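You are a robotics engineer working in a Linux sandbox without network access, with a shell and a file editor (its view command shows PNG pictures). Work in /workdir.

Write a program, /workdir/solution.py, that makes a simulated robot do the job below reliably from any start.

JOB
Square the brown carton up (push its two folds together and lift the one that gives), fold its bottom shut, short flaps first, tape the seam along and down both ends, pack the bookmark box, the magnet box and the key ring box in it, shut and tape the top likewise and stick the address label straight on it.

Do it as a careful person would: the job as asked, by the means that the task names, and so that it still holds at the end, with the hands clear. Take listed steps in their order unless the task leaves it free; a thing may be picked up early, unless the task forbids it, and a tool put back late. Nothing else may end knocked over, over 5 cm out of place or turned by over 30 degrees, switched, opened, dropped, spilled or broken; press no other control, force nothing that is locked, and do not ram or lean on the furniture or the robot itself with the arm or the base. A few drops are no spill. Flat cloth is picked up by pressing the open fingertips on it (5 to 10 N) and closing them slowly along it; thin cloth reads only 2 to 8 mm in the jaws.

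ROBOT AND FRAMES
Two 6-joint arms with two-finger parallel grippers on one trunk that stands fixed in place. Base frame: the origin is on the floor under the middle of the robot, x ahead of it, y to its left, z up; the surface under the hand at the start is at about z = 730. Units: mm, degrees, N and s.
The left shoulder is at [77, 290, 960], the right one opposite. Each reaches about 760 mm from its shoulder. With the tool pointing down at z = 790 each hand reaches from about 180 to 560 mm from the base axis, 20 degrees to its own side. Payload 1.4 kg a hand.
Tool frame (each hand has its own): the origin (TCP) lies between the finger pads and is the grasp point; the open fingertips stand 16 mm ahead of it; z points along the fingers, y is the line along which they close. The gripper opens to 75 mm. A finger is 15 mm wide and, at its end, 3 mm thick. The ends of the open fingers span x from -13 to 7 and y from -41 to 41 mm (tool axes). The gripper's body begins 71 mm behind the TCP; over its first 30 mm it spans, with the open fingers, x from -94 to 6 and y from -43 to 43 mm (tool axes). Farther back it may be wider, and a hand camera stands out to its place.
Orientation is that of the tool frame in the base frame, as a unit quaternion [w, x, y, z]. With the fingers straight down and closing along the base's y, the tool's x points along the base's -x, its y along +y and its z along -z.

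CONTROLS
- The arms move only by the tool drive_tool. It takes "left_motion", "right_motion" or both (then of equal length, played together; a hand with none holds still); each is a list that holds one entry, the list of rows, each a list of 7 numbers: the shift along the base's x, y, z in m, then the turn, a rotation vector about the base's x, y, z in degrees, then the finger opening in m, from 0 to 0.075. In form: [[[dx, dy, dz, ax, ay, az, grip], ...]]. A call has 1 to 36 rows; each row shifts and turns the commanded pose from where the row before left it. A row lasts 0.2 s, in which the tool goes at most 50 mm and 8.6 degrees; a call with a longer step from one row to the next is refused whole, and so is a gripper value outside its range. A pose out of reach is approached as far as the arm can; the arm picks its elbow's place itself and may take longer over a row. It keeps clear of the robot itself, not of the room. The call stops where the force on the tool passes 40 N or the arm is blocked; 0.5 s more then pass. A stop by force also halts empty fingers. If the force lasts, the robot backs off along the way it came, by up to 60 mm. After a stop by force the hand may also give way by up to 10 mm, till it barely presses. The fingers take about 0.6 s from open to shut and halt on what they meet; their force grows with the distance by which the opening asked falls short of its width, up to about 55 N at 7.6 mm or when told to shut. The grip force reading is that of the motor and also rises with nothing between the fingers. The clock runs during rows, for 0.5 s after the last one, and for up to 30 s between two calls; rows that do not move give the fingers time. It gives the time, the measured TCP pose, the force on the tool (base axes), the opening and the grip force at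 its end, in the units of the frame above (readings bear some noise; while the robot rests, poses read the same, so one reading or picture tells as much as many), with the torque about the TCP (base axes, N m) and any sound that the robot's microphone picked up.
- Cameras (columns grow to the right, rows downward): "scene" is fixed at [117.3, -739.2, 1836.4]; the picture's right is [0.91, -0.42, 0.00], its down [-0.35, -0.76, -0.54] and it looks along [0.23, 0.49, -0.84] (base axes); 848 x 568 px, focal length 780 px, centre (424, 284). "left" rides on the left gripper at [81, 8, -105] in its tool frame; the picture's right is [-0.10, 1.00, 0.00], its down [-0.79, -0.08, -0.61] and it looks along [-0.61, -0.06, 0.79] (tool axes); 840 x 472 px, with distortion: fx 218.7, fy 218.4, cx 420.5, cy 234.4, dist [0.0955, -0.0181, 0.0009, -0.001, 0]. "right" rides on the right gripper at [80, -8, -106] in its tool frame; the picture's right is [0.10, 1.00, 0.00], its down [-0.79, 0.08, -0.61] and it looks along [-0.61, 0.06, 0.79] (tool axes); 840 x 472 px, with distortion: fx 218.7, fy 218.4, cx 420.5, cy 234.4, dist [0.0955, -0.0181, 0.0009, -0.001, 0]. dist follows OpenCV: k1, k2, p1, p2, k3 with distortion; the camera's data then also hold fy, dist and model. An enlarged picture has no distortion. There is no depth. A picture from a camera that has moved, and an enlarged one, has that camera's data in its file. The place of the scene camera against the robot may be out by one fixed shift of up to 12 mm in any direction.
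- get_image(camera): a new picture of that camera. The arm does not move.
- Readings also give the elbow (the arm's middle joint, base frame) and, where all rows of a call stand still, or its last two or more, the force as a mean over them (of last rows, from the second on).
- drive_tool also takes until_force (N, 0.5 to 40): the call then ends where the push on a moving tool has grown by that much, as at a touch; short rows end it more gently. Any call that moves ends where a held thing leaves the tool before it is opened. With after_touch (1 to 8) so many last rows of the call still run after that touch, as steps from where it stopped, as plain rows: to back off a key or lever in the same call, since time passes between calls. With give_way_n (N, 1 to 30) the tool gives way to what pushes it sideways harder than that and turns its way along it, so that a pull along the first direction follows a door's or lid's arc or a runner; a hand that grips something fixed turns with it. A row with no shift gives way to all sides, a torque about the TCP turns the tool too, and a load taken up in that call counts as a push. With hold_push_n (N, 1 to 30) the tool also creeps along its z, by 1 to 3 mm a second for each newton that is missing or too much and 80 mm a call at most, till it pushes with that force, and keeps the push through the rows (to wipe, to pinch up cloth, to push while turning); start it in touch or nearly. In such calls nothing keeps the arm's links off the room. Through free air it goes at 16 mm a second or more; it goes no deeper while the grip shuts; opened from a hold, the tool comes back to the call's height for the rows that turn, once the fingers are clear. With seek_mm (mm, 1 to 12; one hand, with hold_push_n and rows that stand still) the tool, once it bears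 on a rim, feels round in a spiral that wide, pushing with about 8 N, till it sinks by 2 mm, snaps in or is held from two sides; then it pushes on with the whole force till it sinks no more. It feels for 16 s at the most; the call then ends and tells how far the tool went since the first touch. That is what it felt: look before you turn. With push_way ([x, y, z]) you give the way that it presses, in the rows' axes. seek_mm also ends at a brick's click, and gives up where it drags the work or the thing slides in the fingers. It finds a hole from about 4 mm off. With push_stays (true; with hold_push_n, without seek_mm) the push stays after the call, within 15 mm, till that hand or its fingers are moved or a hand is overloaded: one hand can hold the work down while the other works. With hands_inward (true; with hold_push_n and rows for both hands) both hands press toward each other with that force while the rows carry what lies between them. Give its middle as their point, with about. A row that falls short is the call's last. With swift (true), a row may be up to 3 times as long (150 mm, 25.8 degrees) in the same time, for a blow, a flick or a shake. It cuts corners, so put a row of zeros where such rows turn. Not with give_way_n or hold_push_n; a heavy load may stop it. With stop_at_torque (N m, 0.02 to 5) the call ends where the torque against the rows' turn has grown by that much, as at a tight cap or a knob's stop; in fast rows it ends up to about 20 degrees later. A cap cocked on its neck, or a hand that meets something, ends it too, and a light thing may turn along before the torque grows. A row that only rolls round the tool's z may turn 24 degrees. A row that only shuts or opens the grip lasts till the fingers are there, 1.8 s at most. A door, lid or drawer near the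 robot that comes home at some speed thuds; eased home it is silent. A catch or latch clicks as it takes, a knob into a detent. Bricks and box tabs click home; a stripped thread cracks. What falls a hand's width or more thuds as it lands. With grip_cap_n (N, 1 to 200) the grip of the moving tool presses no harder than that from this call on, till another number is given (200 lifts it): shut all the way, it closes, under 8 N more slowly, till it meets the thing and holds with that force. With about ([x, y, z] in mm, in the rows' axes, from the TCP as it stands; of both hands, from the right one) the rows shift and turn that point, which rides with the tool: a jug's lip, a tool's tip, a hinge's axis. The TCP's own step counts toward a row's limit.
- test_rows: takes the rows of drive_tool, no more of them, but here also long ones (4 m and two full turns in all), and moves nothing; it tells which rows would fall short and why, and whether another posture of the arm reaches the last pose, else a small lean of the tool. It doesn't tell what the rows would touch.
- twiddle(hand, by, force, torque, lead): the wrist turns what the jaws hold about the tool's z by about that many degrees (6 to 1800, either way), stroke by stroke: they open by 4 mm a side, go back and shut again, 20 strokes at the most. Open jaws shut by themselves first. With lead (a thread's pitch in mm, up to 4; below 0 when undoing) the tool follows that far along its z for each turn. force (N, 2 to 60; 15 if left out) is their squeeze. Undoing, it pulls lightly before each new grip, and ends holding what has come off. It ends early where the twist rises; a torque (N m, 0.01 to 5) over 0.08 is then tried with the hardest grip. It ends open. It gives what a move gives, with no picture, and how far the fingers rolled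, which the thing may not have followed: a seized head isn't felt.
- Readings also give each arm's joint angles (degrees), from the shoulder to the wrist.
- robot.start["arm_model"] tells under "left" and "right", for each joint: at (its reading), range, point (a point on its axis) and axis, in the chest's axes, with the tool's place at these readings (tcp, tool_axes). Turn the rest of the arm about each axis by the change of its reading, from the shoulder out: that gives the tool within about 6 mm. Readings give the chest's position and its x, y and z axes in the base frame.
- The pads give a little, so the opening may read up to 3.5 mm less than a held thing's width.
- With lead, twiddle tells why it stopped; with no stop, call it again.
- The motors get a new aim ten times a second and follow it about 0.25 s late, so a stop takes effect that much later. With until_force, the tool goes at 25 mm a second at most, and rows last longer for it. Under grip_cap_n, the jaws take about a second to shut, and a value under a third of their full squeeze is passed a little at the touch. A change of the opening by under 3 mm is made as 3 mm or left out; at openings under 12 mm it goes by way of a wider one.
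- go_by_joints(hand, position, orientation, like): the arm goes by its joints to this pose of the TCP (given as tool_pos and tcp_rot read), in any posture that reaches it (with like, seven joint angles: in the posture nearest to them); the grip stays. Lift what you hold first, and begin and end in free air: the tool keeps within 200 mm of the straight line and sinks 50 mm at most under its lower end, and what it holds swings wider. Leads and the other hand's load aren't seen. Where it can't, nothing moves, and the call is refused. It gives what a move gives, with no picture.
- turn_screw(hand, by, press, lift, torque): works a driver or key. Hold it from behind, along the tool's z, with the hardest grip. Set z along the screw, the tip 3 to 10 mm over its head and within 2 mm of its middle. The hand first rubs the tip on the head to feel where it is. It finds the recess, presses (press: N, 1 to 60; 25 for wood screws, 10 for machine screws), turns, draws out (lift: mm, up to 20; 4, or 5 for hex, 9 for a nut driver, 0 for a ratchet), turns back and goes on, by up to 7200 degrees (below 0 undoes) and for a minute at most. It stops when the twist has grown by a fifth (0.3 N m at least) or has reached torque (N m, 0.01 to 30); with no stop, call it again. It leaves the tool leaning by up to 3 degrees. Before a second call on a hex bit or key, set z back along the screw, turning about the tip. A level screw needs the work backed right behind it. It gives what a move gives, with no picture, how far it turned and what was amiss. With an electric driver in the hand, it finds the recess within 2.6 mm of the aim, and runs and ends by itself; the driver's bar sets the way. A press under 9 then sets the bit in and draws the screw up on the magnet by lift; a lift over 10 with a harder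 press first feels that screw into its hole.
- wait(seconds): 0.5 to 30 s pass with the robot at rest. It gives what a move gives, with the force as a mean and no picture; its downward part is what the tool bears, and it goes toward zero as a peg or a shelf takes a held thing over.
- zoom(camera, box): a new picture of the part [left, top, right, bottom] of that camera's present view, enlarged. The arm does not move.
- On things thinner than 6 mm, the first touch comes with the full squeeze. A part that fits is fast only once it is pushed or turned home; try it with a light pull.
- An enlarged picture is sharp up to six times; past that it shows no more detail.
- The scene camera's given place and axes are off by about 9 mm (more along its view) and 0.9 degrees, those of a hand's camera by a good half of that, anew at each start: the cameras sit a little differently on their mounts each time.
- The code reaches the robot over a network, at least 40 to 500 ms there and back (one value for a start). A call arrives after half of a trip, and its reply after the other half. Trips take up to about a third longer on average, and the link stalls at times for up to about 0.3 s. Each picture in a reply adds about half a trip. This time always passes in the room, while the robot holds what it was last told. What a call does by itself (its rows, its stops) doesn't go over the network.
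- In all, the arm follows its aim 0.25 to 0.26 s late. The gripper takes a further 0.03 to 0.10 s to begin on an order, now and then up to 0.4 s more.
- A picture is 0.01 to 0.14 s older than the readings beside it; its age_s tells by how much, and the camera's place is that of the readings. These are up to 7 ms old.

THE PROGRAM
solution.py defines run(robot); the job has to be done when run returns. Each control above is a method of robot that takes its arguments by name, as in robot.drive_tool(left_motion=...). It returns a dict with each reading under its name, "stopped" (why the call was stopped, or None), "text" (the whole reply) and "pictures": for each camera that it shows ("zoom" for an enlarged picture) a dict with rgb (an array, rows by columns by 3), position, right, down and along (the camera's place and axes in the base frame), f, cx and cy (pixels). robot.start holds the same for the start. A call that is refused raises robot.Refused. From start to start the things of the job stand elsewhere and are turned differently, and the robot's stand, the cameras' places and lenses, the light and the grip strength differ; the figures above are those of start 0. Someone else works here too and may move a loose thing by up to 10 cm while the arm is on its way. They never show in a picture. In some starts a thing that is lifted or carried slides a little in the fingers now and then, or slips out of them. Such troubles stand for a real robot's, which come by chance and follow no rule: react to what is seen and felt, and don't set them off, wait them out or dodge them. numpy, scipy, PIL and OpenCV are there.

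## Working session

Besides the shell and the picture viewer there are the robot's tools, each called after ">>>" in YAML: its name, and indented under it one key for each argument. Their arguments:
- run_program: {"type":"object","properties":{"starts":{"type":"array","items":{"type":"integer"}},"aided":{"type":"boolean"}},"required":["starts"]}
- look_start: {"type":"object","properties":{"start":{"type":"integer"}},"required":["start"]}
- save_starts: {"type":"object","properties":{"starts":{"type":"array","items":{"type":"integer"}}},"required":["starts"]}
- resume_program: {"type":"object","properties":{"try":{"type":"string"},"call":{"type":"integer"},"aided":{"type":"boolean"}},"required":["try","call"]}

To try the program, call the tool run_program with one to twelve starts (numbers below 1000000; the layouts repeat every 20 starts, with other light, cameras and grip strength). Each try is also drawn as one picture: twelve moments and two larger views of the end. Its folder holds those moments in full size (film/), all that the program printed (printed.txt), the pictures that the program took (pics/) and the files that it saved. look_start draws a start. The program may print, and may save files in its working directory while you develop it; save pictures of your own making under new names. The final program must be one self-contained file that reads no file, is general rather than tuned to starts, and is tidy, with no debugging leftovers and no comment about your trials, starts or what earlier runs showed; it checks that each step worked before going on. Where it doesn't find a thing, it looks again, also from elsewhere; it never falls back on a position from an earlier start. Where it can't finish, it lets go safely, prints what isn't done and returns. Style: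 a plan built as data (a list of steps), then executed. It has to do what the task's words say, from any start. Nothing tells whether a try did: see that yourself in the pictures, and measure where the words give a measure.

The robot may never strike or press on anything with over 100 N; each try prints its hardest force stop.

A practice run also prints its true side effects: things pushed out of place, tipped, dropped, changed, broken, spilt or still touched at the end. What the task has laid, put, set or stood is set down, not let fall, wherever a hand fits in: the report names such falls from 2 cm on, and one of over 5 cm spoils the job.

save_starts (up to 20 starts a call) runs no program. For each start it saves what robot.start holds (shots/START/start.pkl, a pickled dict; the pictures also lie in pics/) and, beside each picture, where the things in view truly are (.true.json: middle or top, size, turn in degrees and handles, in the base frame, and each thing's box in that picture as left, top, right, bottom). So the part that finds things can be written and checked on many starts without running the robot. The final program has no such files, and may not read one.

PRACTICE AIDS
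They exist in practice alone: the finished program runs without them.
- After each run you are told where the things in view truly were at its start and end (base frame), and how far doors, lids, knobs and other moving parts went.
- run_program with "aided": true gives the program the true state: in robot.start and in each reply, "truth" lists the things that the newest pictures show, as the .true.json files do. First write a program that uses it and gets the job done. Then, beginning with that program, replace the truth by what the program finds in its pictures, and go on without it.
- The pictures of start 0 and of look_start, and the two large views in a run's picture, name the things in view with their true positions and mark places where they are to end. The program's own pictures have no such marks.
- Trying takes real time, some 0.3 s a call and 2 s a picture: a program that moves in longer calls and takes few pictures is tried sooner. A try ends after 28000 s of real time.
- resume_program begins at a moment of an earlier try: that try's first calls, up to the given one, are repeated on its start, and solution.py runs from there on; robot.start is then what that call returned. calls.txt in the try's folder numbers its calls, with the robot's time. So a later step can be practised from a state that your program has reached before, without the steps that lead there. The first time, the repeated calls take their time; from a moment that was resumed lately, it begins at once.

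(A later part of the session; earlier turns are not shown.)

```bash
cd /workdir/dev && W=220 ./T 098_start29 21 | head -90
```

```text
== 21 stick the label on
  see label p130 m0.58/384 [558,-13,805] y1 err[-11,-42,0] 34.6 REJECTED
  see label p130 m1.00/384 [568,33,805] y-34 err[-1,4,0] -0.2 
  see carton p131 m0.86/1408 [402,-138,783] y42 err[-2,1,1]~1 sh92 fl[90,90,90,90] 
  see label p132 m1.00/348 [562,33,805] y-34 err[-7,4,0] -0.2 
#775 take_label/m L[489,71,804] F[0,0,1] g26 
#777 take_label/m L[527,49,804] F[-1,0,1] g26 
#780 take_label/g L[525,48,802] F[-2,0,0] g5 
#781 take_label/m L[418,129,843] F[6,-3,-14] g4 d[8,-6,33] 
#782 lay_label/t L[406,-97,929] F[-1,0,0] g0 c[397,-144,782] w88 t:90,90,90,90
#783 lay_label/t R[472,-163,908] F[-1,0,0] g75 
#784 lay_label/t R[477,-165,906] F[0,0,0] g75 
  see carton p133 m0.78/816 [395,-145,783] y44 err[-2,-1,1]~1 sh92 fl[90,90,90,90] 
PRINT sight 0.61 228 Hold(skew=0, side=-1, dip=22, slope=27, aside=0) -21.7 [39.   6.8 -4.4] 21.7
#788 lay_label/m L[400,-107,900] F[0,0,0] g0 
#791 lay_label/m L[398,-102,872] F[0,0,0] g0 
#793 lay_label/m L[394,-99,850] F[1,0,2] g0 
#796 lay_label/g R[478,-164,906] F[-1,0,0] g0 
#797 lay_label/m R[452,-146,859] F[2,0,0] g0 
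#799 lay_label/m R[444,-151,833] F[-2,-1,10] g0 d[-6,-2,-5] 
#800 lay_label/m R[427,-134,833] F[-2,-2,13] g0 d[-6,-2,-5] 
#801 lay_label/g L[392,-96,842] F[-2,0,1] g14 
#802 lay_label/m L[362,-66,843] F[2,0,0] g14 
#803 lay_label/m L[310,-13,875] F[0,-1,0] g14 R[434,-131,881] F[0,0,-1] g0 
== 21 done call 803 cpu 3
```

```bash
cd /workdir/dev && ls ../runs/098_start29/pics | tail -22; cat sf.py | head -40; grep -n "see label" ../runs/098_start29/log.txt | cut -c1-200; grep -h "take_label/g" ../runs/09[78]_start*/log.txt | cut -c1-200
```

```text
834_left.json
834_left.png
847_right.json
847_right.png
848_right.json
848_right.png
869_right.json
869_right.png
882_right.json
882_right.png
887_right.json
887_right.png
890_right.json
890_right.png
894_right.json
894_right.png
897_right.json
897_right.png
902_right.json
902_right.png
905_right.json
905_right.png
"""sf.py RUN:PIC[:N] ... : a fit's edge samples over its last N views; green = borne out"""
from off import *
ims=[]
for a in sys.argv[1:]:
    r,p,*n=a.split(':'); p=int(p); d=obj(r,f'fit{p:03d}'); t=d['fit'].thing
    others=ROBOT_BODY+[b for k,o in d['things'].items() if k not in (d['name'],'table','unknown') for b in o.blocks()]
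    for v in shots(r,range(p-int((n or [1])[0])+1,p+1)):
        P,T=edge_points(t,edge_samples(t,6)); px,nm,sc=in_picture(v,P,T); use=v.shows(P,px)&(sc>.15)&~hidden(v.centre,P,t.screens()+others)
        im=v.rgb.copy()
        if use.any():
            for q,s in zip(px[use],edge_offsets(v,px[use],nm[use],2)[1]): cv2.circle(im,tuple(np.round(q).astype(int).tolist()),1,(0,255,0) if s>.33 else (255,0,0),-1)
        cv2.putText(im,f'{a} {v.hand} {d["fit"].match:.2f}',(3,14),0,.5,(255,255,255)); ims.append(im)
save(tile(ims,2))
47:  see label p25 m0.98/1728 [556,6,805] y3 err[-2,3,0] 0.5 
764:  see label p130 m0.58/384 [558,-13,805] y1 err[-11,-42,0] 34.6 REJECTED
765:  see label p130 m1.00/384 [568,33,805] y-34 err[-1,4,0] -0.2 
775:  see label p132 m1.00/348 [562,33,805] y-34 err[-7,4,0] -0.2 
```

View /workdir/runs/098_start29/film.png

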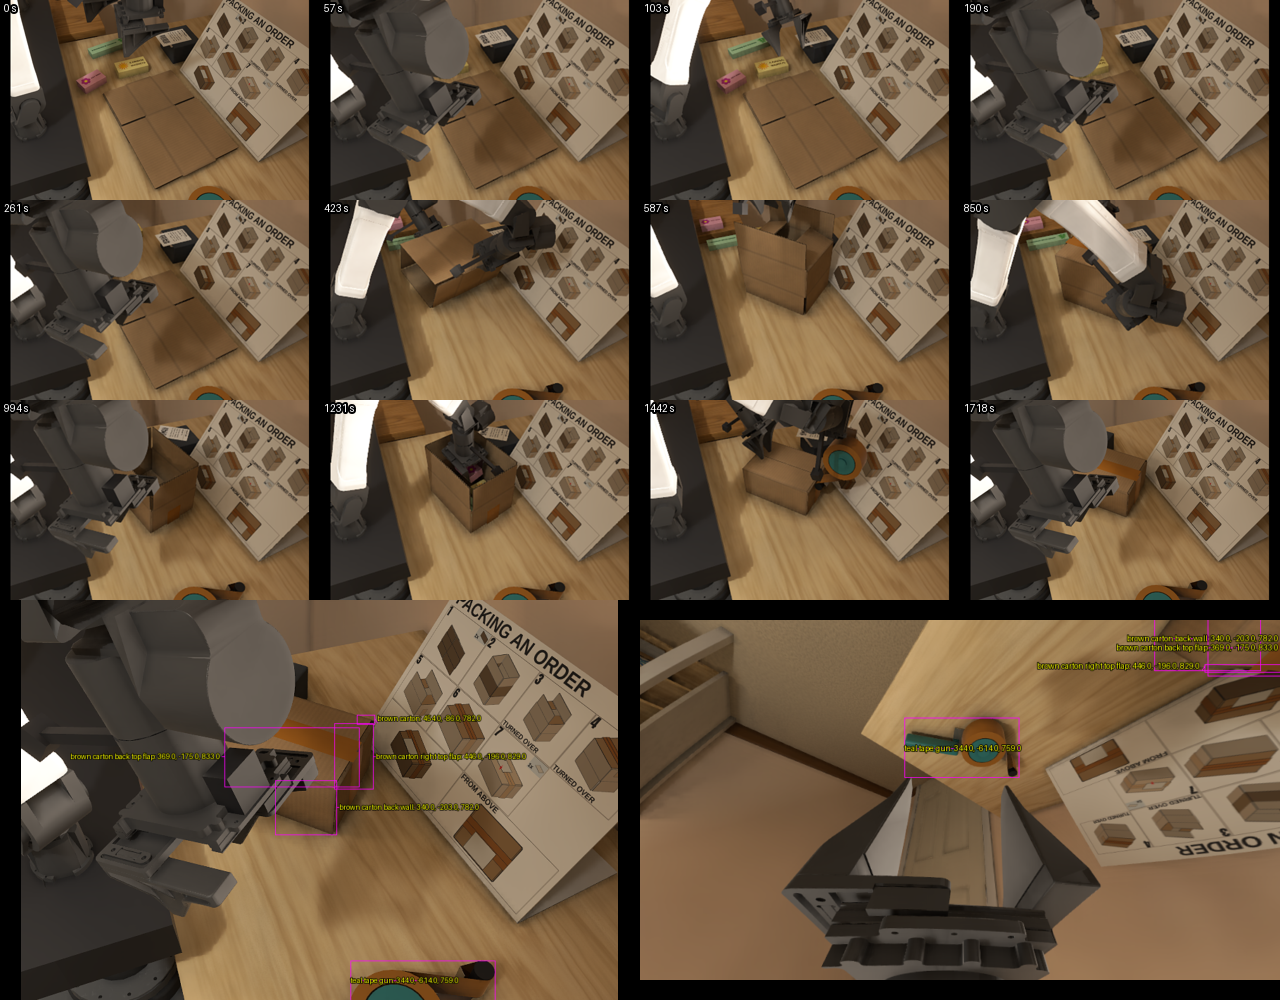

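```bash
cd /workdir/dev && cat off.py; ls ../runs/098_start29 | head -30; ls ../runs/098_start29 | wc -l; cat bld; ls
```

```text
"""offline access to the final modules and to recorded runs"""
import sys,os,glob,types,json,pickle
os.makedirs('/tmp/off',exist_ok=True); os.chdir('/tmp/off')
_src=''.join(open(f).read() for f in sorted(glob.glob('/workdir/fin/[a-z]_*.py')))+open('/workdir/dev/hook.py').read()
mod=types.ModuleType('solution'); sys.modules['solution']=mod; exec(compile(_src,'/tmp/off/solution.py','exec'),mod.__dict__); open('/tmp/off/solution.py','w').write(_src)
globals().update({k:v for k,v in mod.__dict__.items() if not k.startswith('__')})
mod.Fixed=namedtuple('Fixed','solids'); mod.SPY[:]=[None]; mod._log=sys.stdout
def rundir(r): return sorted(glob.glob(f'/workdir/runs/{r}' if '_' in r else f'/workdir/runs/{r}*'))[0] if r else sorted(glob.glob('/workdir/runs/*'),key=os.path.getmtime)[-1]
def obj(r,name): return undump(open(glob.glob(f'{rundir(r)}/{name}*')[0],'rb').read())
def metas(r):
    f=open(rundir(r)+'/views.pkl','rb'); o=[]
    while True:
        try: o.append(pickle.load(f))
        except EOFError: return o
def views_of(r,rig=None,pick=None):
    fs=[f for f in sorted(glob.glob(rundir(r)+'/pics/*.png'),key=lambda f:int(os.path.basename(f).split('_')[0])) if not os.path.basename(f).startswith('000')]
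    M=metas(r); o=[]; fs=fs[len(fs)-M[-1]['number']:] if len(fs)>M[-1]['number'] and False else fs
    for k,m in enumerate(M):
        if pick is not None and k not in pick and k-len(M) not in pick: continue
        v=View.__new__(View); v.__dict__.update(m); v.file=fs[m['number']-1]; assert v.hand in v.file,(v.file,v.hand); v.rgb=cv2.imread(v.file)[...,::-1].copy()
        if rig: v.place(rig)
        o.append(v)
    return o
def save(im,n='a'): cv2.imwrite(f'/workdir/w/{n}.png',np.ascontiguousarray(im[...,::-1]))
def tile(ims,cols):
    ims=list(ims)+[np.zeros_like(ims[0])]*(-len(ims)%cols); return np.vstack([np.hstack(ims[i:i+cols]) for i in range(0,len(ims),cols)])
def true_things(s):
    T={}
    for f in glob.glob(f'/workdir/shots/{s%20}/pics/*.true.json'):
        for t in json.load(open(f))['things']: T[t['name']]=t
    return T

def shots(run,pics):
    """the views with these picture numbers, placed"""
    job=undump(open(sorted(glob.glob(rundir(run)+'/state*'))[0],'rb').read())
    return views_of(run,job.rig,[k for k,m in enumerate(metas(run)) if m['number'] in pics])
def drawn(v,things,col=(255,0,0),im=None):
    im=v.rgb.copy() if im is None else im
    for t in things:
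        for a,b in t.edges():
            P=np.linspace(t.at(*a),t.at(*b),8); px=v.pixels(P)
            if (((P-v.centre)@v.rotation)[:,2]>5).all(): cv2.polylines(im,[np.round(px*8).astype('i4')],False,col,1,cv2.LINE_AA,3)
    return im
calls.txt
film
film.png
fit026.pkl
fit027.pkl
fit028.pkl
fit029.pkl
fit030.pkl
fit031.pkl
fit032.pkl
fit033.pkl
fit034.pkl
fit035.pkl
fit037.pkl
fit039.pkl
fit041.pkl
fit042.pkl
fit043.pkl
fit044.pkl
fit046.pkl
fit048.pkl
fit050.pkl
fit052.pkl
fit054.pkl
fit055.pkl
fit057.pkl
fit058.pkl
fit059.pkl
fit060.pkl
fit062.pkl
119
#!/usr/bin/env python3
"""bld final | bld [from=RUN:STEP] [stop=STEP] [tries=N] [dev files]"""
import sys,glob,zlib,base64,os,py_compile
src=''.join(open(f).read() for f in sorted(glob.glob('/workdir/fin/[a-z]_*.py'))); o=dict(a.split('=') for a in sys.argv[1:] if '=' in a)
if sys.argv[1:]!=['final']:
    src+='\n\n'
    if 'from' in o:
        r,k=o['from'].split(':'); d=glob.glob(f'/workdir/runs/{r}' if '_' in r else f'/workdir/runs/{r}*')[0]; f=glob.glob(f'{d}/state{int(k):02d}_*.pkl')[0]; call=int(f[:-4].split('_')[-1])
        src+=f'RESUME=({int(k)},{base64.b64encode(zlib.compress(open(f,"rb").read()))!r},{call})\n'; print('resume',os.path.basename(d),call)
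    if 'stop' in o: src+=f'STOP={o["stop"]}\n'
    if 'tries' in o: src+=f'DEV_TRIES={o["tries"]}\n'
    for f in ['hook.py']+[a for a in sys.argv[1:] if '=' not in a]: src+=open('/workdir/dev/'+f).read()
open('/workdir/solution.py','w').write(src); py_compile.compile('/workdir/solution.py',doraise=True)
D
G
L
R
S
T
Z
a1.py
a2.py
a3.py
an.py
ba.py
ba2.py
ba3.py
ba4.py
bld
c1.py
c10.py
c11.py
c2.py
c3.py
c4.py
c5.py
c6.py
c7.py
c8.py
c9.py
cam.py
dry
dry2
dry3.py
e1.py
e2.py
e3.py
e4.py
ed.py
ends.py
g1.py
g10.py
g11.py
g12.py
g13.py
g14.py
g15.py
g16.py
g2.py
g3.py
g4.py
g5.py
g6.py
g7.py
g8.py
g9.py
h1.py
hdr.py
hook.py
k1.py
k10.py
k11.py
k12.py
k13.py
k14.py
k2.py
k3.py
k4.py
k5.py
k6.py
k7.py
k8.py
k9.py
kin.py
lay.py
lib.py
mk
mont.py
ms.py
off.py
op.py
p1.py
p2.py
p3.py
p4.py
p5.py
p6.py
pr.py
q1.py
q2.py
q3.py
s1.py
sf.py
st.py
sv.py
t1.py
t10.py
t11.py
t12.py
t13.py
t14.py
t15.py
t16.py
t17.py
t18.py
t19.py
t2.py
t20.py
t21.py
t22.py
t23.py
t24.py
t25.py
t26.py
t27.py
t28.py
t29.py
t3.py
t30.py
t31.py
t32.py
t33.py
t34.py
t4.py
t5.py
t6.py
t7.py
t8.py
t9.py
top.py
tp.py
tr.py
u.py
v1.py
v2.py
why.py
x1.py
y1.py
y2.py
y3.py
y4.py
y5.py
```

```bash
cd /workdir/dev && cat hook.py; cat > fm.py <<'E'
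"""fm.py RUN k1 k2 ... : film moments tiled"""
import sys,glob,cv2,numpy as np
fs=sorted(glob.glob(f'/workdir/runs/{sys.argv[1]}/film/*.png')); print([f.split('/')[-1] for f in fs])
ims=[cv2.resize(cv2.imread(fs[int(k)]),(640,428)) for k in sys.argv[2:]]
ims+= [np.zeros_like(ims[0])]*(-len(ims)%2)
cv2.imwrite('/workdir/w/a.png',np.vstack([np.hstack(ims[i:i+2]) for i in range(0,len(ims),2)]))
E
python3 fm.py 098_start29 5 6 7 8; grep -n "^==" ../runs/098_start29/log.txt | head -40
```

```text
# ======================= DEV HOOKS =======================
import pickle, time, base64, zlib, traceback, copy, builtins, sys, types
np.set_printoptions(precision=1, suppress=True, linewidth=200)
_log = open('log.txt', 'w')
def log(*a): builtins.print(*a, file=_log, flush=True)
class Spy:
    def __init__(s, rb):
        s.rb, s.start, s.Refused, s.n, s.truth, s.r, s.pics = rb, rb.start, rb.Refused, 0, {}, rb.start, 0
        s.note(rb.start)
    def note(s, r):
        for t in r.get('truth', []): s.truth[t['name'].replace('brown carton ', '')] = t
    def __getattr__(s, name):
        def call(**k):
            r = getattr(s.rb, name)(**k); s.n += 1; s.note(r)
            if name in ('get_image', 'zoom'): s.pics += 1; return r
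            s.r = r
            extra = [(l if 'out of reach' in l else l.split(';')[0][:110]) for l in r['text'].split('\n') if l and not l.startswith(('stops so far', 'left_', 'right_', 'time_s', 'chest', 'left joints', 'right joints'))]
            f = sys._getframe(1); names = []
            while f:
                if f.f_code.co_name not in ('send', '<lambda>', 'run', '<module>', 'follow') and 'solution' in f.f_code.co_filename: names.append(f'{f.f_code.co_name}:{f.f_lineno}' if f.f_code.co_name not in ('move', 'travel', 'grip', 'settle', 'feel_down') else f.f_code.co_name[0])
                f = f.f_back
            hs = [h for h in HANDS if h + '_motion' in k]
            def true(h):
                q = vec(*r[h + '_joint angles'])[[0, 1, 3, 4, 5, 6]]; p, R = RIG[0][h].pose(q + RIG[0][h].model.error(q))
                if h == RIGHT and names[1:] and names[1].split(':')[0] in ('roll', 'climb'): c = RIG[0].things[CARTON]; return (p + R @ RIG[0][h].cargo.at(*GUN_ROLLER) - c.at(0, 0, 52.7)) @ c.rotation
                return p + R @ TIP
            def lag(h):
                if norm(r[h + '_contact_force']) < 7: return ''
                return ' d' + str(np.round(RIG[0][h].sent[0] + 1000 * np.sum(k[h + '_motion'][0], 0)[:3] - r[h + '_tool_pos']).astype(int).tolist())
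            log(f'#{s.n}', '/'.join([n for n in names if len(n) > 1][:1] + [n for n in names if len(n) == 1][-1:]), *[f'{h[0].upper()}{true(h).round().astype(int).tolist()} F{np.round(r[h + "_contact_force"]).astype(int).tolist()} g{r[h + "_finger_gap"]:.0f}{lag(h)}'.replace(', ', ',') for h in hs], s.state(), *(['>>'] + extra if extra else []))
            return r
        return call
    def state(s):
        T = s.truth; f = lambda n: (f'{T[n]["now"]:.0f}' if n in T else '?')
        o = (f'c{np.round(s.carton()[0]).astype(int).tolist()}'.replace(', ', ',') + ' w' + f('left wall') if 'left wall' in T else '') + ''.join(' ' + e[0] + ':' + ','.join(f(f'{a} {e} flap') for a in ('left', 'right', 'front', 'back')) for e in ('bottom', 'top') if 'left wall' in T)
        o = o.replace('-0,', '0,').replace('-0 ', '0 ')
        if o == getattr(s, 'last', None): return ''
        s.last = o; return o
    def carton(s):
        T = s.truth
        if 'right wall' in T: return ((vec(*T['left wall']['centre']) + T['right wall']['centre']) / 2,)
        return (vec(*T['left wall']['centre']),)
RIG = []; SPY = []; _views = open('views.pkl', 'wb')
_rig_init, _view_init = Rig.__init__, View.__init__
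def _ri(self, robot): _rig_init(self, robot); RIG[:] = [self]
def _vi(self, rig, hand):
    _view_init(self, rig, hand); self.number = SPY[0].pics
    pickle.dump(dict({k: v for k, v in self.__dict__.items() if k not in ('rgb', 'free_range')}, truth=dict(SPY[0].truth), call=SPY[0].n), _views); _views.flush()
Rig.__init__, View.__init__ = _ri, _vi
class Pk(pickle.Pickler):
    def persistent_id(s, o):
        if isinstance(o, Spy): return 'robot'
        if isinstance(o, View): return 'view'
        if o is _Job: return 'class _Job'
        if isinstance(o, type) and globals().get(o.__name__) is o and o.__module__ not in ('builtins', 'numpy'): return 'class ' + o.__name__
class Un(pickle.Unpickler):
    def persistent_load(s, i): return SPY[0] if i == 'robot' else None if i == 'view' else globals()[i[6:]]
def dump(o, name):
    with open(name, 'wb') as f: Pk(f).dump(o)
def undump(b):
    import io
    return Un(io.BytesIO(b)).load()
def upgrade(job):
    for k, v in dict(hold=None, labelled=False, fold_force=17, holding=False, sealed=False, loads={}, lost=set(), last_seen=None).items(): job.__dict__.setdefault(k, v)
    return job
_sight = Job.sight_load
def _sl(self, hand, cameras, *more):
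    arm = self.rig[hand]; a = arm.cargo; name = self.loads[hand].name
    if not globals().get('DRY'): dump(self, f'load{SPY[0].pics + len(cameras):03d}.pkl')
    try: _sight(self, hand, cameras, *more)
    finally:
        b = arm.cargo; p = GUN_ROLLER if name == GUN else vec(0, 0, 0); T = SPY[0].truth if SPY[0] else {}
        log(f'  load {name.split()[0]} p{SPY[0] and SPY[0].pics} shift{(b.at(*p) - a.at(*p)).round(1).tolist()} turn{turn_of(a.rotation.T @ b.rotation).round(1).tolist()}', truth_error(name, b.carried(arm.here()), T))
Job.sight_load = _sl
def spy(robot): SPY[:] = [Spy(robot)]; return SPY[0]
_accept = Job.accept
def truth_error(name, thing, T):
    try:
        if name == CARTON:
            W = np.array([T[n + ' wall']['centre'] for n in ('left', 'right', 'back') if n + ' wall' in T], float)
            M = np.array([thing.at(*thing.wall(s)[0]) for s in SIDES]); E = M[cdist(W, M).argmin(1)] - W
            return f'err{E.mean(0).round().astype(int).tolist()}~{np.abs(E - E.mean(0)).max():.0f} sh{thing.shear:.0f} fl{np.round(thing.flaps).astype(int).tolist()}'
        t = T[{GUN: 'teal tape gun', FEEDER: 'address label', LABEL: 'address label'}.get(name, name)]
        return f'err{(thing.centre - t["centre"]).round().astype(int).tolist()} {wrap(thing.yaw - t["yaw"], 0, 90):.1f}'
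    except Exception as e: return '?'
def _acc(self, name, fit, *a):
    ok = _accept(self, name, fit, *a); t = fit.thing
    log(f'  see {name.split()[0]} p{SPY[0].pics} m{fit.match:.2f}/{fit.seen} {t.centre.round().astype(int).tolist()} y{t.yaw:.0f} {truth_error(name, t, SPY[0].truth)}'.replace(', ', ','), '' if ok else 'REJECTED')
    if not globals().get('DRY'): dump(dict(name=name, fit=fit, things=self.things, pics=SPY[0].pics, models={h: self.rig[h].model for h in HANDS}), f'fit{SPY[0].pics:03d}.pkl') if SPY[0].pics > 25 or RESUME else None
    return ok
Job.accept = _acc
RESUME = globals().get('RESUME'); STOP = globals().get('STOP', 999); TRIES = globals().get('DEV_TRIES', TRIES)
def print(*a): log('PRINT', *a)
_attempt, _run, _Job = attempt, run, Job
def attempt(job, step):
    if job.rig.heard: log('HEARD', *job.rig.heard); job.rig.heard.clear()
    k = [id(s) for s in PLAN].index(id(step)); first = RESUME[0] if RESUME else 0
    if k < first or k > STOP: return True
    t = time.process_time(); log(f'== {k} {step.words}')
    try: ok = _attempt(job, step)
    except Exception: log(traceback.format_exc()[-900:]); raise
    log(f'== {k} {"done" if ok else "FAILED"} call {SPY[0].n + (RESUME[2] if RESUME else 0)} cpu {time.process_time() - t:.0f}')
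    if ok: dump(job, f'state{k + 1:02d}_{SPY[0].n + (RESUME[2] if RESUME else 0)}.pkl')
    return ok
def run(robot):
    global Job
    robot = spy(robot)
    if RESUME:
        job = undump(zlib.decompress(base64.b64decode(RESUME[1]))); RIG[:] = [job.rig]; Job = lambda robot: job; upgrade(job)
        if globals().get('PATCH'): PATCH(job)
    _run(robot)
['00_0s.png', '01_57s.png', '02_103s.png', '03_190s.png', '04_261s.png', '05_423s.png', '06_587s.png', '07_850s.png', '08_994s.png', '09_1231s.png', '10_1442s.png', '11_1718s.png']
1:== 0 find the things
53:== 0 done call 70 cpu 45
54:== 1 set the boxes aside
113:== 1 done call 128 cpu 5
114:== 2 lay the tape gun ready
142:== 2 done call 154 cpu 2
143:== 3 square the carton up
208:== 3 done call 221 cpu 17
209:== 4 stand it bottom up
226:== 4 done call 237 cpu 2
227:== 5 set it square
241:== 5 done call 252 cpu 2
242:== 6 fold the bottom's short flaps
257:== 6 done call 269 cpu 2
258:== 7 fold the bottom's long flaps
306:== 7 done call 318 cpu 4
307:== 8 tape the bottom
375:== 8 done call 385 cpu 2
377:== 9 check the bottom's tape
386:== 9 done call 394 cpu 1
387:== 10 set the carton sideways
426:== 10 done call 438 cpu 6
427:== 11 tip it over
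449:== 11 done call 460 cpu 1
450:== 12 stand it on its bottom
468:== 12 done call 477 cpu 1
469:== 13 pack the bookmark box
515:== 13 done call 522 cpu 2
516:== 14 pack the magnet box
560:== 14 done call 565 cpu 2
561:== 15 pack the key ring box
603:== 15 done call 606 cpu 2
604:== 16 bring the carton before the robot
617:== 16 done call 620 cpu 2
618:== 17 fold the top's short flaps
631:== 17 done call 635 cpu 2
632:== 18 fold the top's long flaps
679:== 18 done call 683 cpu 4
680:== 19 tape the top
749:== 19 done call 752 cpu 1
```

View /workdir/w/a.png

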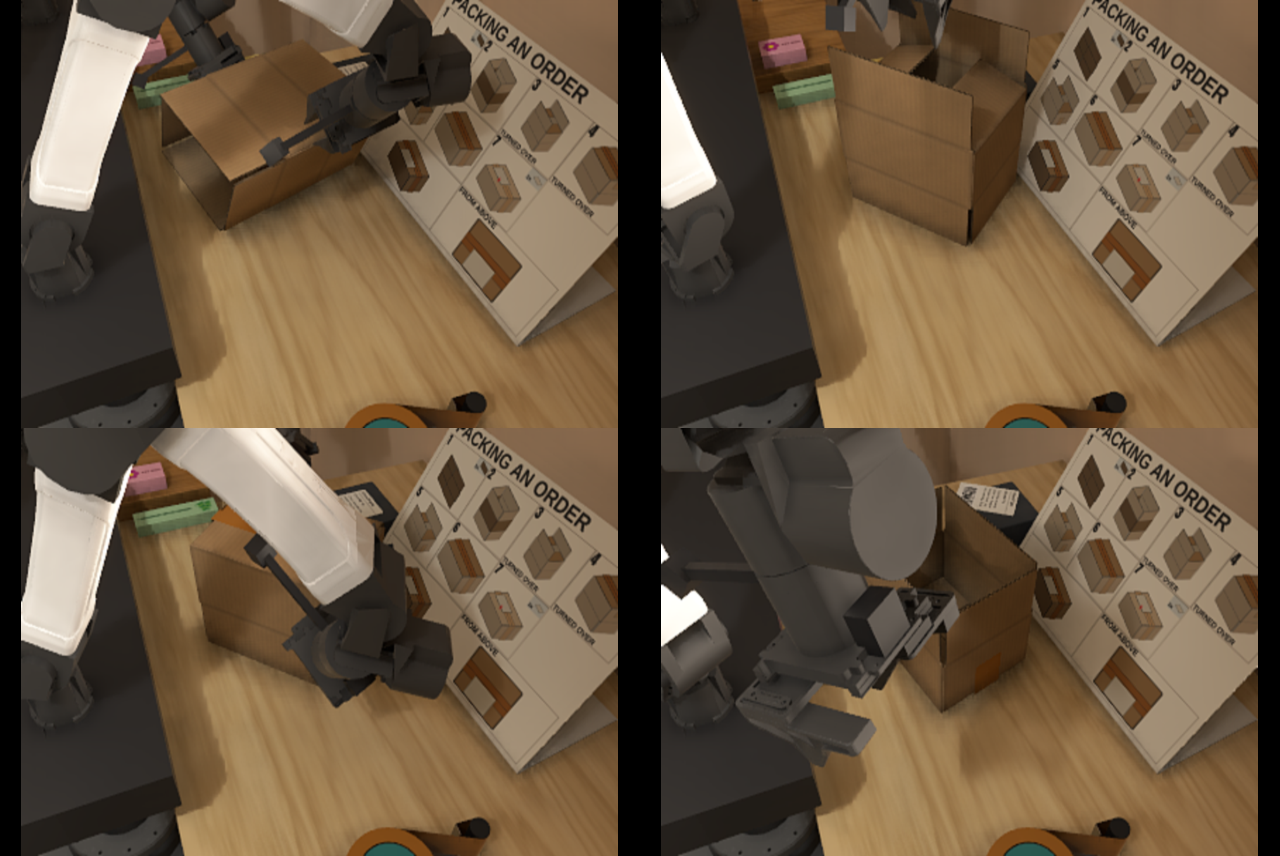

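```bash
cd /workdir/dev && cat > mv.py <<'E'
"""mv.py RUNNUMBER : when did the label (feeder) and leaflet move"""
from off import *
for d in sorted(glob.glob(f'/workdir/runs/{sys.argv[1]}*')):
    r=os.path.basename(d); last={}
    for m in metas(r):
        for n in ('address label','leaflet'):
            t=m['truth'].get(n)
            if not t: continue
            v=np.r_[t['centre'],t['yaw']]
            if n in last and np.abs(v-last[n][0]).max()>2 and abs(v[2]-last[n][0][2])<3 and (n=='leaflet' or abs(v[2]-805)<3): builtins.print(r,n,'between calls',last[n][1],m['call'],(v-last[n][0]).round(0))
            last[n]=(v,m['call'])
E
python3 mv.py 098; python3 mv.py 097; W=200 ./T 098_start29 10; W=200 ./T 098_start29 11;  W=200 ./T 098_start29 12
```

```text
098_start29 leaflet between calls 389 394 [ 4. -1.  0. -1.]
098_start29 address label between calls 417 424 [ 11.  26.   0. -36.]
== 10 set the carton sideways
  see carton p70 m0.82/1216 [421,-163,861] y47 err[-1,0,0]~0 sh88 fl[90,90,90,90] 
  see carton p72 m0.72/2576 [420,-159,861] y48 err[-2,4,0]~2 sh88 fl[90,90,90,90] 
#405 steer/m L[494,-79,875] F[1,0,0] g0 R[346,-244,876] F[0,0,0] g0 
#408 steer/m L[448,-98,881] F[-2,0,0] g0 R[323,-228,874] F[1,0,0] g0 c[390,-166,861] w88 b:90,90,90,90
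#409 steer/m L[461,-80,936] F[0,0,-2] g0 R[312,-242,935] F[0,0,-2] g0 
  see carton p74 m0.82/2816 [389,-165,861] y44 err[-1,1,0]~0 sh88 fl[90,90,90,90] 
  see carton p76 m0.74/2352 [389,-164,861] y44 err[-2,2,0]~2 sh88 fl[90,90,90,90] 
#418 steer/m L[422,-37,881] F[0,0,1] g0 R[356,-294,880] F[0,-1,0] g0 
#420 steer/m L[316,-78,873] F[1,0,-1] g0 R[459,-253,872] F[-2,0,0] g0 c[390,-168,861] w88 b:90,90,90,90
#421 steer/m L[389,-65,876] F[-2,1,0] g0 R[388,-264,871] F[2,1,0] g0 
#422 steer/m L[368,60,872] F[-1,0,0] g0 R[370,-120,872] F[0,0,1] g0 c[345,-34,861] w88 b:90,90,90,90
#423 steer/m L[371,79,933] F[-1,0,0] g0 R[371,-142,932] F[0,1,-2] g0 
  see carton p78 m0.73/2448 [346,-33,861] y91 err[1,1,0]~1 sh88 fl[90,90,90,90] 
  see carton p80 m0.83/2704 [344,-32,861] y91 err[-1,2,0]~1 sh88 fl[90,90,90,90] 
#432 steer/m L[341,79,881] F[0,0,1] g0 R[346,-143,878] F[-1,-1,1] g0 
#435 steer/m L[369,62,872] F[-1,0,-1] g0 R[372,-119,875] F[-2,0,0] g0 c[345,-32,861] w88 b:90,90,90,90
#436 steer/m L[369,84,930] F[0,-1,-1] g0 R[370,-141,933] F[0,-1,-1] g0 
  see carton p82 m0.83/2400 [345,-29,861] y91 err[0,3,0]~1 sh88 fl[90,90,90,90] 
== 10 done call 438 cpu 6
== 11 tip it over
  see carton p84 m0.76/1280 [345,-31,861] y91 err[0,1,0]~1 sh88 fl[90,90,90,90] 
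#445 tip_over/m L[343,79,897] F[0,0,0] g0 R[348,-140,743] F[0,0,0] g0 
#447 tip_over/m R[347,-118,738] F[1,0,-1] g0 
#448 tip_over/m L[344,-10,946] F[-2,0,0] g0 c[346,-56,871] w88 b:90,90,90,90
#449 tip_over/m R[346,-260,862] F[0,1,0] g0 c[346,-80,881] w88 b:90,90,90,90
#452 tip_over/m R[354,-222,852] F[0,-1,-1] g0 
#453 tip_over/m L[346,-92,970] F[-1,2,-1] g0 c[348,-138,884] w88 b:90,90,90,90
#454 tip_over/m L[348,-70,988] F[2,-1,0] g0 
#455 tip_over/m R[358,-279,736] F[0,0,-1] g0 c[350,-234,827] w88 b:90,90,90,90
#456 tip_over/m R[351,-316,753] F[-1,0,-1] g0 c[350,-240,814] w88 b:90,90,90,90
#457 tip_over/m R[350,-315,850] F[1,0,-2] g0 
  see carton p85 m0.92/944 [351,-237,813] y-89 err[1,3,0]~2 sh90 fl[1,1,0,-3] 
== 11 done call 460 cpu 1
== 12 stand it on its bottom
  see carton p86 m0.85/1648 [352,-238,813] y-89 err[3,2,0]~0 sh91 fl[0,1,0,-3] 
#464 raise_carton/m L[298,-108,905] F[1,1,1] g62 
#467 raise_carton/m L[330,-156,892] F[0,0,0] g45 
#468 raise_carton/g L[330,-157,896] F[0,0,1] g11 c[350,-241,814] w88 b:90,90,90,90
#469 raise_carton/m L[326,-171,943] F[-1,0,-2] g3 c[342,-202,829] w88 b:90,90,90,90
#470 raise_carton/m L[316,-196,885] F[0,-2,-1] g3 c[399,-191,800] w88 b:90,90,90,90
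#471 raise_carton/m L[316,-199,868] F[0,0,0] g3 c[402,-194,785] w88 b:90,90,90,90
#472 raise_carton/g L[316,-199,867] F[0,-1,1] g40 c[402,-193,782] w88 b:90,90,90,90
#473 raise_carton/m L[315,-201,923] F[-2,1,-1] g40 
  see carton p87 m0.96/2272 [399,-192,783] y15 err[-3,2,1]~1 sh91 fl[-1,-2,-1,-1] 
== 12 done call 477 cpu 1
```

```bash
cd /workdir/dev && cat ../fin/k_turn.py; grep -n "class Feeder" -A32 ../fin/d_things.py
```

```text
# ---------------------------------------------------------------- turning the carton over

def best_tool(job, usual, moments, floor=-math.inf, enough=12):
    """Of the tool orientations round a usual heading, tilt and roll: the one that suits the moments, and the margin."""
    tools = (leaning(*np.add(usual, change)) for change in nearest_first(both_ways(20, 2), both_ways(10, 1), both_ways(30, 1)))
    return best(tools, lambda tool, low: job.rig.ease(moments(tool), [CARTON], max(low, floor)), enough)


def steering_tip(carton, hand, tool, off, along):
    """The fingertips on a long wall: off its middle they turn the carton."""
    return tip_at(carton.at(SIDE[hand] * (86.4 + off), SIDE[hand] * along, 15), tool)


def lever(carton, target):
    """How far off the walls' middles the fingertips begin."""
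    turn = wrap(target.yaw - carton.yaw)
    return math.copysign(70, turn) * (abs(turn) > 3)


def steering_tools(job, target, floor=-math.inf):
    def moments(hand, tool):
        return [{hand: steering_tip(job.carton, hand, tool, 25, first).up(60)},
                *({hand: steering_tip(place, hand, tool, 0, along), "at": place} for place, along in
                  ((job.carton, first), (turned, first), (turned, 0), (target, 0)))]
    turned, first = job.carton.placed(job.carton.centre, target.yaw), lever(job.carton, target)
    return {hand: best_tool(job, usual, partial(moments, hand), floor) for hand, usual in ((LEFT, (-100, 50, -150)), (RIGHT, (80, 40, 150)))}


def steer(job, target):
    """Turns the upright carton between two fingertips, then slides it between them."""
    rig, tools, first = job.rig, steering_tools(job, target), lever(job.carton, target)

    def tips(place, off=0, up=0, along=first):
        return {hand: steering_tip(place, hand, tools[hand][0], off, along).up(up) for hand in HANDS}

    job.approach(CARTON, tips(job.carton, 25, 60))
    rig.move(tips(job.carton, 25))
    rig.settle(*HANDS)
    turned = job.carton.placed(job.carton.centre, target.yaw)
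    if first:
        rig.move(*(tips(place) for place in [job.carton, *between(job.carton, turned, 4)]), speed=8)
        rig.move(tips(turned, 14), tips(turned, 14, 0, 0), speed=15)
    rig.move(tips(turned, -7, 0, 0), tips(target, -7, 0, 0), tips(target, 4, 0, 0), speed=8)
    job.carton = target
    rig.move(tips(target, 25, 0, 0), tips(target, 25, 60, 0))
    if not job.glance(CARTON, HANDS, spans={"x": 21, "y": 21, "yaw": 12}):
        job.find(CARTON, RIGHT)


def bring_in_reach(job, target, moments):
    """Steers a carton that has strayed toward a target, until the hands can do these moments of work on it."""
    for _ in range(4):
        if job.rig.ease(moments(job.carton), [CARTON]) > -3:
            return
        steer(job, between(job.carton, job.carton.placed(target.centre, target.yaw), 1 + int(abs(wrap(target.yaw - job.carton.yaw)) / 35))[0])


def turning_spot(job, target):
    """The nearest place where the carton meets nothing as it is turned to the target's heading."""
    def score(place, floor):
        return min(job.space(stage, CARTON, overhang=25) for stage in between(place, place.placed(place.centre, target.yaw), 6))

    shifts = nearest_first(both_ways(12, 4), both_ways(20, 3))
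    return best((job.carton.placed(job.carton.centre + (x, y, 0), job.carton.yaw) for x, y in shifts), score, 16)[0]


def tipped(carton, angle):
    """The carton, standing on its flaps, tipped about the lower edge of the near one."""
    rotation = carton.rotation @ ry(-angle)
    return replace(carton, centre=carton.at(-83.4, 0, -131) + rotation @ (83.4, 0, 131), rotation=rotation)


def lying(carton):
    """The carton once it has been tipped onto its near wall, with its open end as the one to be worked on."""
    return Carton(tipped(carton, 90).centre, rz(carton.yaw + 180) @ ry(-90), under=90.0).resting()


def tipping_push(carton, tool, angle, off=0):
    return tip_at(tipped(carton, angle).at(86.4 + off, 0, 37), tool)


def foot_stop(carton, tool, off=0):
    return tip_at(carton.at(-88.4 - off, 0, -123), tool)


def receiver(carton, angle, back=0):
    """The right fingers under the upper edge of the near wall."""
    rotation = sideways(carton.yaw - 15, np.interp(angle, (70, 85), (15, 30)), 1)
    point = tipped(carton, angle).at(-83.4, 0, 53) + (22 - back) * rotation[:, 2] - 6 * UP
    return tip_at(at_height(point, max(point[2], TABLE_Z + 7)), rotation)


def tipping_tools(job, carton, floor=-math.inf):
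    def pushes(tool):
        return [{LEFT: tipping_push(carton, tool, angle), "at": tipped(carton, angle)} for angle in (0, 20, 40)]

    def stops(tool):
        return [{RIGHT: foot_stop(carton, tool), "at": tipped(carton, 20)}, {RIGHT: foot_stop(carton, tool, 40).up(60)},
                *({RIGHT: foot_stop(carton, tool, 20).back(70).toward(receiver(carton, 44, 40), share)} for share in (0, 0.5))]

    return {LEFT: best_tool(job, (-80, 50, -90), pushes, floor), RIGHT: best_tool(job, (60, 60, 90), stops, floor)}


def packing_stands(carton):
    spots = nearest_first(both_ways(20, 2) + [-60, -80], both_ways(20, 2), both_ways(10, 1))
    upright = Carton(vec(0, 0, 0), np.eye(3), under=carton.under).resting()
    return [upright.placed(vec(400 + x, -200 + y, 0), yaw - 165) for x, y, yaw in spots]


def second_raisings(job, carton, count=12):
    stands = [stand for stand in packing_stands(carton) if job.space(stand, CARTON) > 25][:count]
    pinches = nearest_first((-30, 0, -60), (30, 45, 15), (20, 28, 35))
    return (raising(carton, stand, along, skew, dip, -1) for stand in stands for along, skew, dip in pinches)


def turning_ease(job, carton, floor):
    moments = [{RIGHT: receiver(carton, angle, back)} for angle, back in ((44, 40), (44, 0), (70, 0), (85, 0), (85, 45))]
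    least = carton_ease(job, moments, [tipped(carton, angle) for angle in (0, 45, 90)], floor)
    for tools in (tipping_tools, steering_tools):
        if least > floor:
            least = min(least, *(margin for _, margin in tools(job, carton, floor).values()))
    if least > floor:
        ways = second_raisings(job, lying(carton), 1)
        least = min(least, best(ways, lambda way, low: raising_ease(job, way, max(low, floor)), least)[1])
    return least


def set_sideways(job):
    """Turns the carton until it can be tipped to the right."""
    job.find(CARTON, RIGHT)
    spots = nearest_first(both_ways(15, 2) + [-45, -60, -75], both_ways(20, 2), both_ways(6, 1) + [12, 18])
    target = choose((job.carton.placed(vec(400 + x, -50 + y, 0), 78 + yaw) for x, y, yaw in spots),
                    partial(turning_ease, job), "turn the carton over", enough=10, least=-2)
    needed, spot = min(3, turning_ease(job, target, -5) - 5), turning_spot(job, target)
    if lever(job.carton, target) and displacement(job.carton, spot) > 1:
        steer(job, spot)
    for _ in range(3):
        if displacement(job.carton, target) < 32 and turning_ease(job, job.carton, needed) > needed:
            return
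        steer(job, target)


def tip_over(job):
    """Tips the carton with the left hand and lowers it onto its side with the right."""
    rig = job.rig
    (push_tool, _), (stop_tool, _) = tipping_tools(job, job.carton).values()
    job.approach(CARTON, {LEFT: tipping_push(job.carton, push_tool, 0, 25), RIGHT: foot_stop(job.carton, stop_tool, 40).up(60)})
    carton = job.carton
    push, stop = partial(tipping_push, carton, push_tool), partial(foot_stop, carton, stop_tool)
    rig.move({LEFT: push(0, 20), RIGHT: stop(20).up(6)})
    rig.settle(*HANDS)
    rig.move({RIGHT: stop()}, speed=8)
    rig.move(*({LEFT: push(angle)} for angle in range(0, 21, 5)), speed=6)
    rig.move({RIGHT: stop(20).back(70)}, {RIGHT: receiver(carton, 44, 40)})
    rig.settle(RIGHT)
    rig.move({RIGHT: receiver(carton, 44)}, speed=15)
    rig.move(*({LEFT: push(angle)} for angle in range(25, 41, 5)), speed=6)
    rig.move({LEFT: push(40, 30)})
    rig.move(*({RIGHT: receiver(carton, angle)} for angle in range(50, 86, 5)), speed=8)
    rig.move({RIGHT: receiver(carton, 85, 45)}, speed=5)
    job.carton = lying(carton)
    rig.move({RIGHT: rig[RIGHT].aim.up(100)})
    job.find(CARTON, LEFT, SIDES, {"x": 21, "y": 21, "yaw": 12})


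def stand_on_bottom(job):
    if not job.carton.upright:
        raise_carton(job, LEFT, partial(second_raisings, job))
        job.carton = job.carton.turned_about()
    job.park(LEFT)
    job.find(CARTON, RIGHT, SIDES, {"x": 21, "y": 21, "yaw": 12})
159:class Feeder(Label):
160-    """The label feeder. Its origin is the middle of the label, which sticks out toward -x."""
161-
162-    def parts(self):
163-        return [spanning((-30, -60, -75), (84, 60, -3)), spanning((-57, -38, -3), (-30, 38, 0))]
164-
165-
166-@dataclass(frozen=True)
167-class Box(Thing):
168-    size: tuple = ()
169-    weight = 0.7
170-
171-    @property
172-    def floor(self):
173-        return self.centre[2] - self.size[2] / 2
174-
175-    def laid(self, table, spot, yaw):
176-        return Box(at_height(spot, table.level(spot) + self.size[2] / 2), rz(yaw), self.size)
177-
178-    def parts(self):
179-        return [block((0, 0, 0), np.eye(3), vec(*self.size) / 2)]
180-
181-    def edges(self):
182-        length, width, height = vec(*self.size) / 2
183-        return cuboid(0, 0, length, width, -height, height)
184-
185-
186-@dataclass(frozen=True)
187-class Gun(Thing):
188-    """The tape gun as it lies on its side, with x toward its nose."""
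189-    spacing, weight, balance = 9, 4.6, (20, -10, 0)
190-
191-    @cached_property
```

```bash
cd /workdir/dev && awk 'NR>355 && NR<430' ../runs/098_start29/calls.txt | cut -c1-60 | awk 'NR%4==0' | tr '\n' ';' ; W=200 ./T 098_start29 8 | tail -42; W=200 ./T 098_start29 9
```

```text
359 733.9 s drive_tool;363 739.7 s drive_tool;367 745.4 s drive_tool;371 754.9 s drive_tool;375 760.6 s drive_tool;379 774.8 s drive_tool;383 781.6 s drive_tool;387 790.0 s drive_tool;391 801.9 s drive_tool;395 810.5 s drive_tool;399 820.7 s drive_tool;403 827.2 s get_image;407 832.4 s drive_tool;411 838.7 s get_image;415 845.3 s drive_tool;419 849.7 s drive_tool;423 863.2 s drive_tool;427 867.6 s drive_tool;#344 climb/m R[4,-117,3] F[3,-3,-3] g22 c[404,-139,861] w88 b:90,90,90,90
#345 climb/m R[6,-112,9] F[2,-2,-2] g22 
#346 climb/m R[4,-111,11] F[1,-1,-2] g22 
#347 climb/m R[6,-107,16] F[2,-2,-2] g22 
#348 roll/m R[1,-90,14] F[2,-1,3] g22  >> heard: rip
#349 roll/m R[-2,-63,15] F[-1,-1,2] g22  >> heard: rip
#350 roll/m R[0,-23,16] F[-1,-1,1] g22  >> heard: rip
#351 roll/m R[1,18,17] F[1,0,3] g22  >> heard: rip
#352 lay_tape/m L[356,-75,920] F[0,-1,0] g40 
#353 lay_tape/m L[465,-38,954] F[-2,1,0] g0 c[405,-138,861] w88 b:90,90,90,90
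#354 roll/m R[-2,46,16] F[0,0,4] g22  >> heard: rip
#355 roll/m R[-3,61,15] F[0,-1,3] g22  >> heard: rip
#356 roll/m R[-3,84,15] F[1,0,2] g22  >> heard: rip
#357 roll/m R[0,100,14] F[1,-1,3] g22  >> heard: rip
#358 lay_tape/m L[432,-82,925] F[1,2,1] g0 
#359 lay_tape/m L[432,-80,906] F[-1,0,19] g0 d[-29,31,-46] c[405,-139,861] w88 b:90,90,90,90
#360 roll/m R[5,131,7] F[0,0,-4] g22  >> heard: rip
#361 roll/m R[3,147,2] F[0,-2,-6] g22 
#362 roll/m R[0,133,1] F[0,1,-2] g22 
#363 roll/m R[-1,132,-9] F[-1,1,-5] g22 
#364 roll/m R[-4,117,-14] F[-3,5,-3] g22 d[8,-24,9] c[411,-147,861] w88 b:90,90,90,90 t:0,0,0,1 >> heard: rip
#365 roll/m R[-3,116,-24] F[-4,5,-3] g22  >> heard: rip
#366 roll/m R[-16,99,-33] F[-4,4,-3] g22 c[422,-163,861] w88 b:90,90,90,90
#367 roll/m R[4,132,-46] F[0,-2,-4] g22 
#368 lay_tape/m L[433,-84,986] F[-2,0,-1] g0 
#370 roll/m R[2,153,-42] F[0,1,-5] g22 
#371 roll/m R[2,174,-41] F[0,0,-6] g22 
#372 roll/m R[3,190,-38] F[0,2,-4] g22  >> heard: snap
#373 roll/m R[2,200,-40] F[-1,-1,-6] g22 
#374 roll/m R[2,211,-39] F[1,2,-4] g22 
#375 roll/m R[0,221,-40] F[-1,-1,-5] g22 
#376 roll/m R[1,230,-40] F[0,-1,-5] g22 
#377 roll/m R[2,240,-41] F[0,-1,-5] g22 
#378 roll/m R[6,242,45] F[0,0,-6] g22 
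#379 put_back/t R[367,-636,835] F[-1,3,-3] g22 
#380 put_back/t R[311,-652,800] F[0,1,-4] g22 
#381 set_down/m R[311,-651,754] F[-1,0,-3] g22 
#382 set_down/m R[312,-650,747] F[0,0,-3] g22 
#383 set_down/m R[314,-647,746] F[-1,1,1] g22 
#384 set_down/g R[312,-646,738] F[-1,2,1] g60 
#385 set_down/m R[312,-645,811] F[1,-1,-1] g60 
== 8 done call 385 cpu 2
== 9 check the bottom's tape
  see carton p69 m0.87/2112 [420,-160,861] y47 err[-2,3,0]~1 sh88 fl[90,90,90,90] 
== 9 done call 394 cpu 1
```

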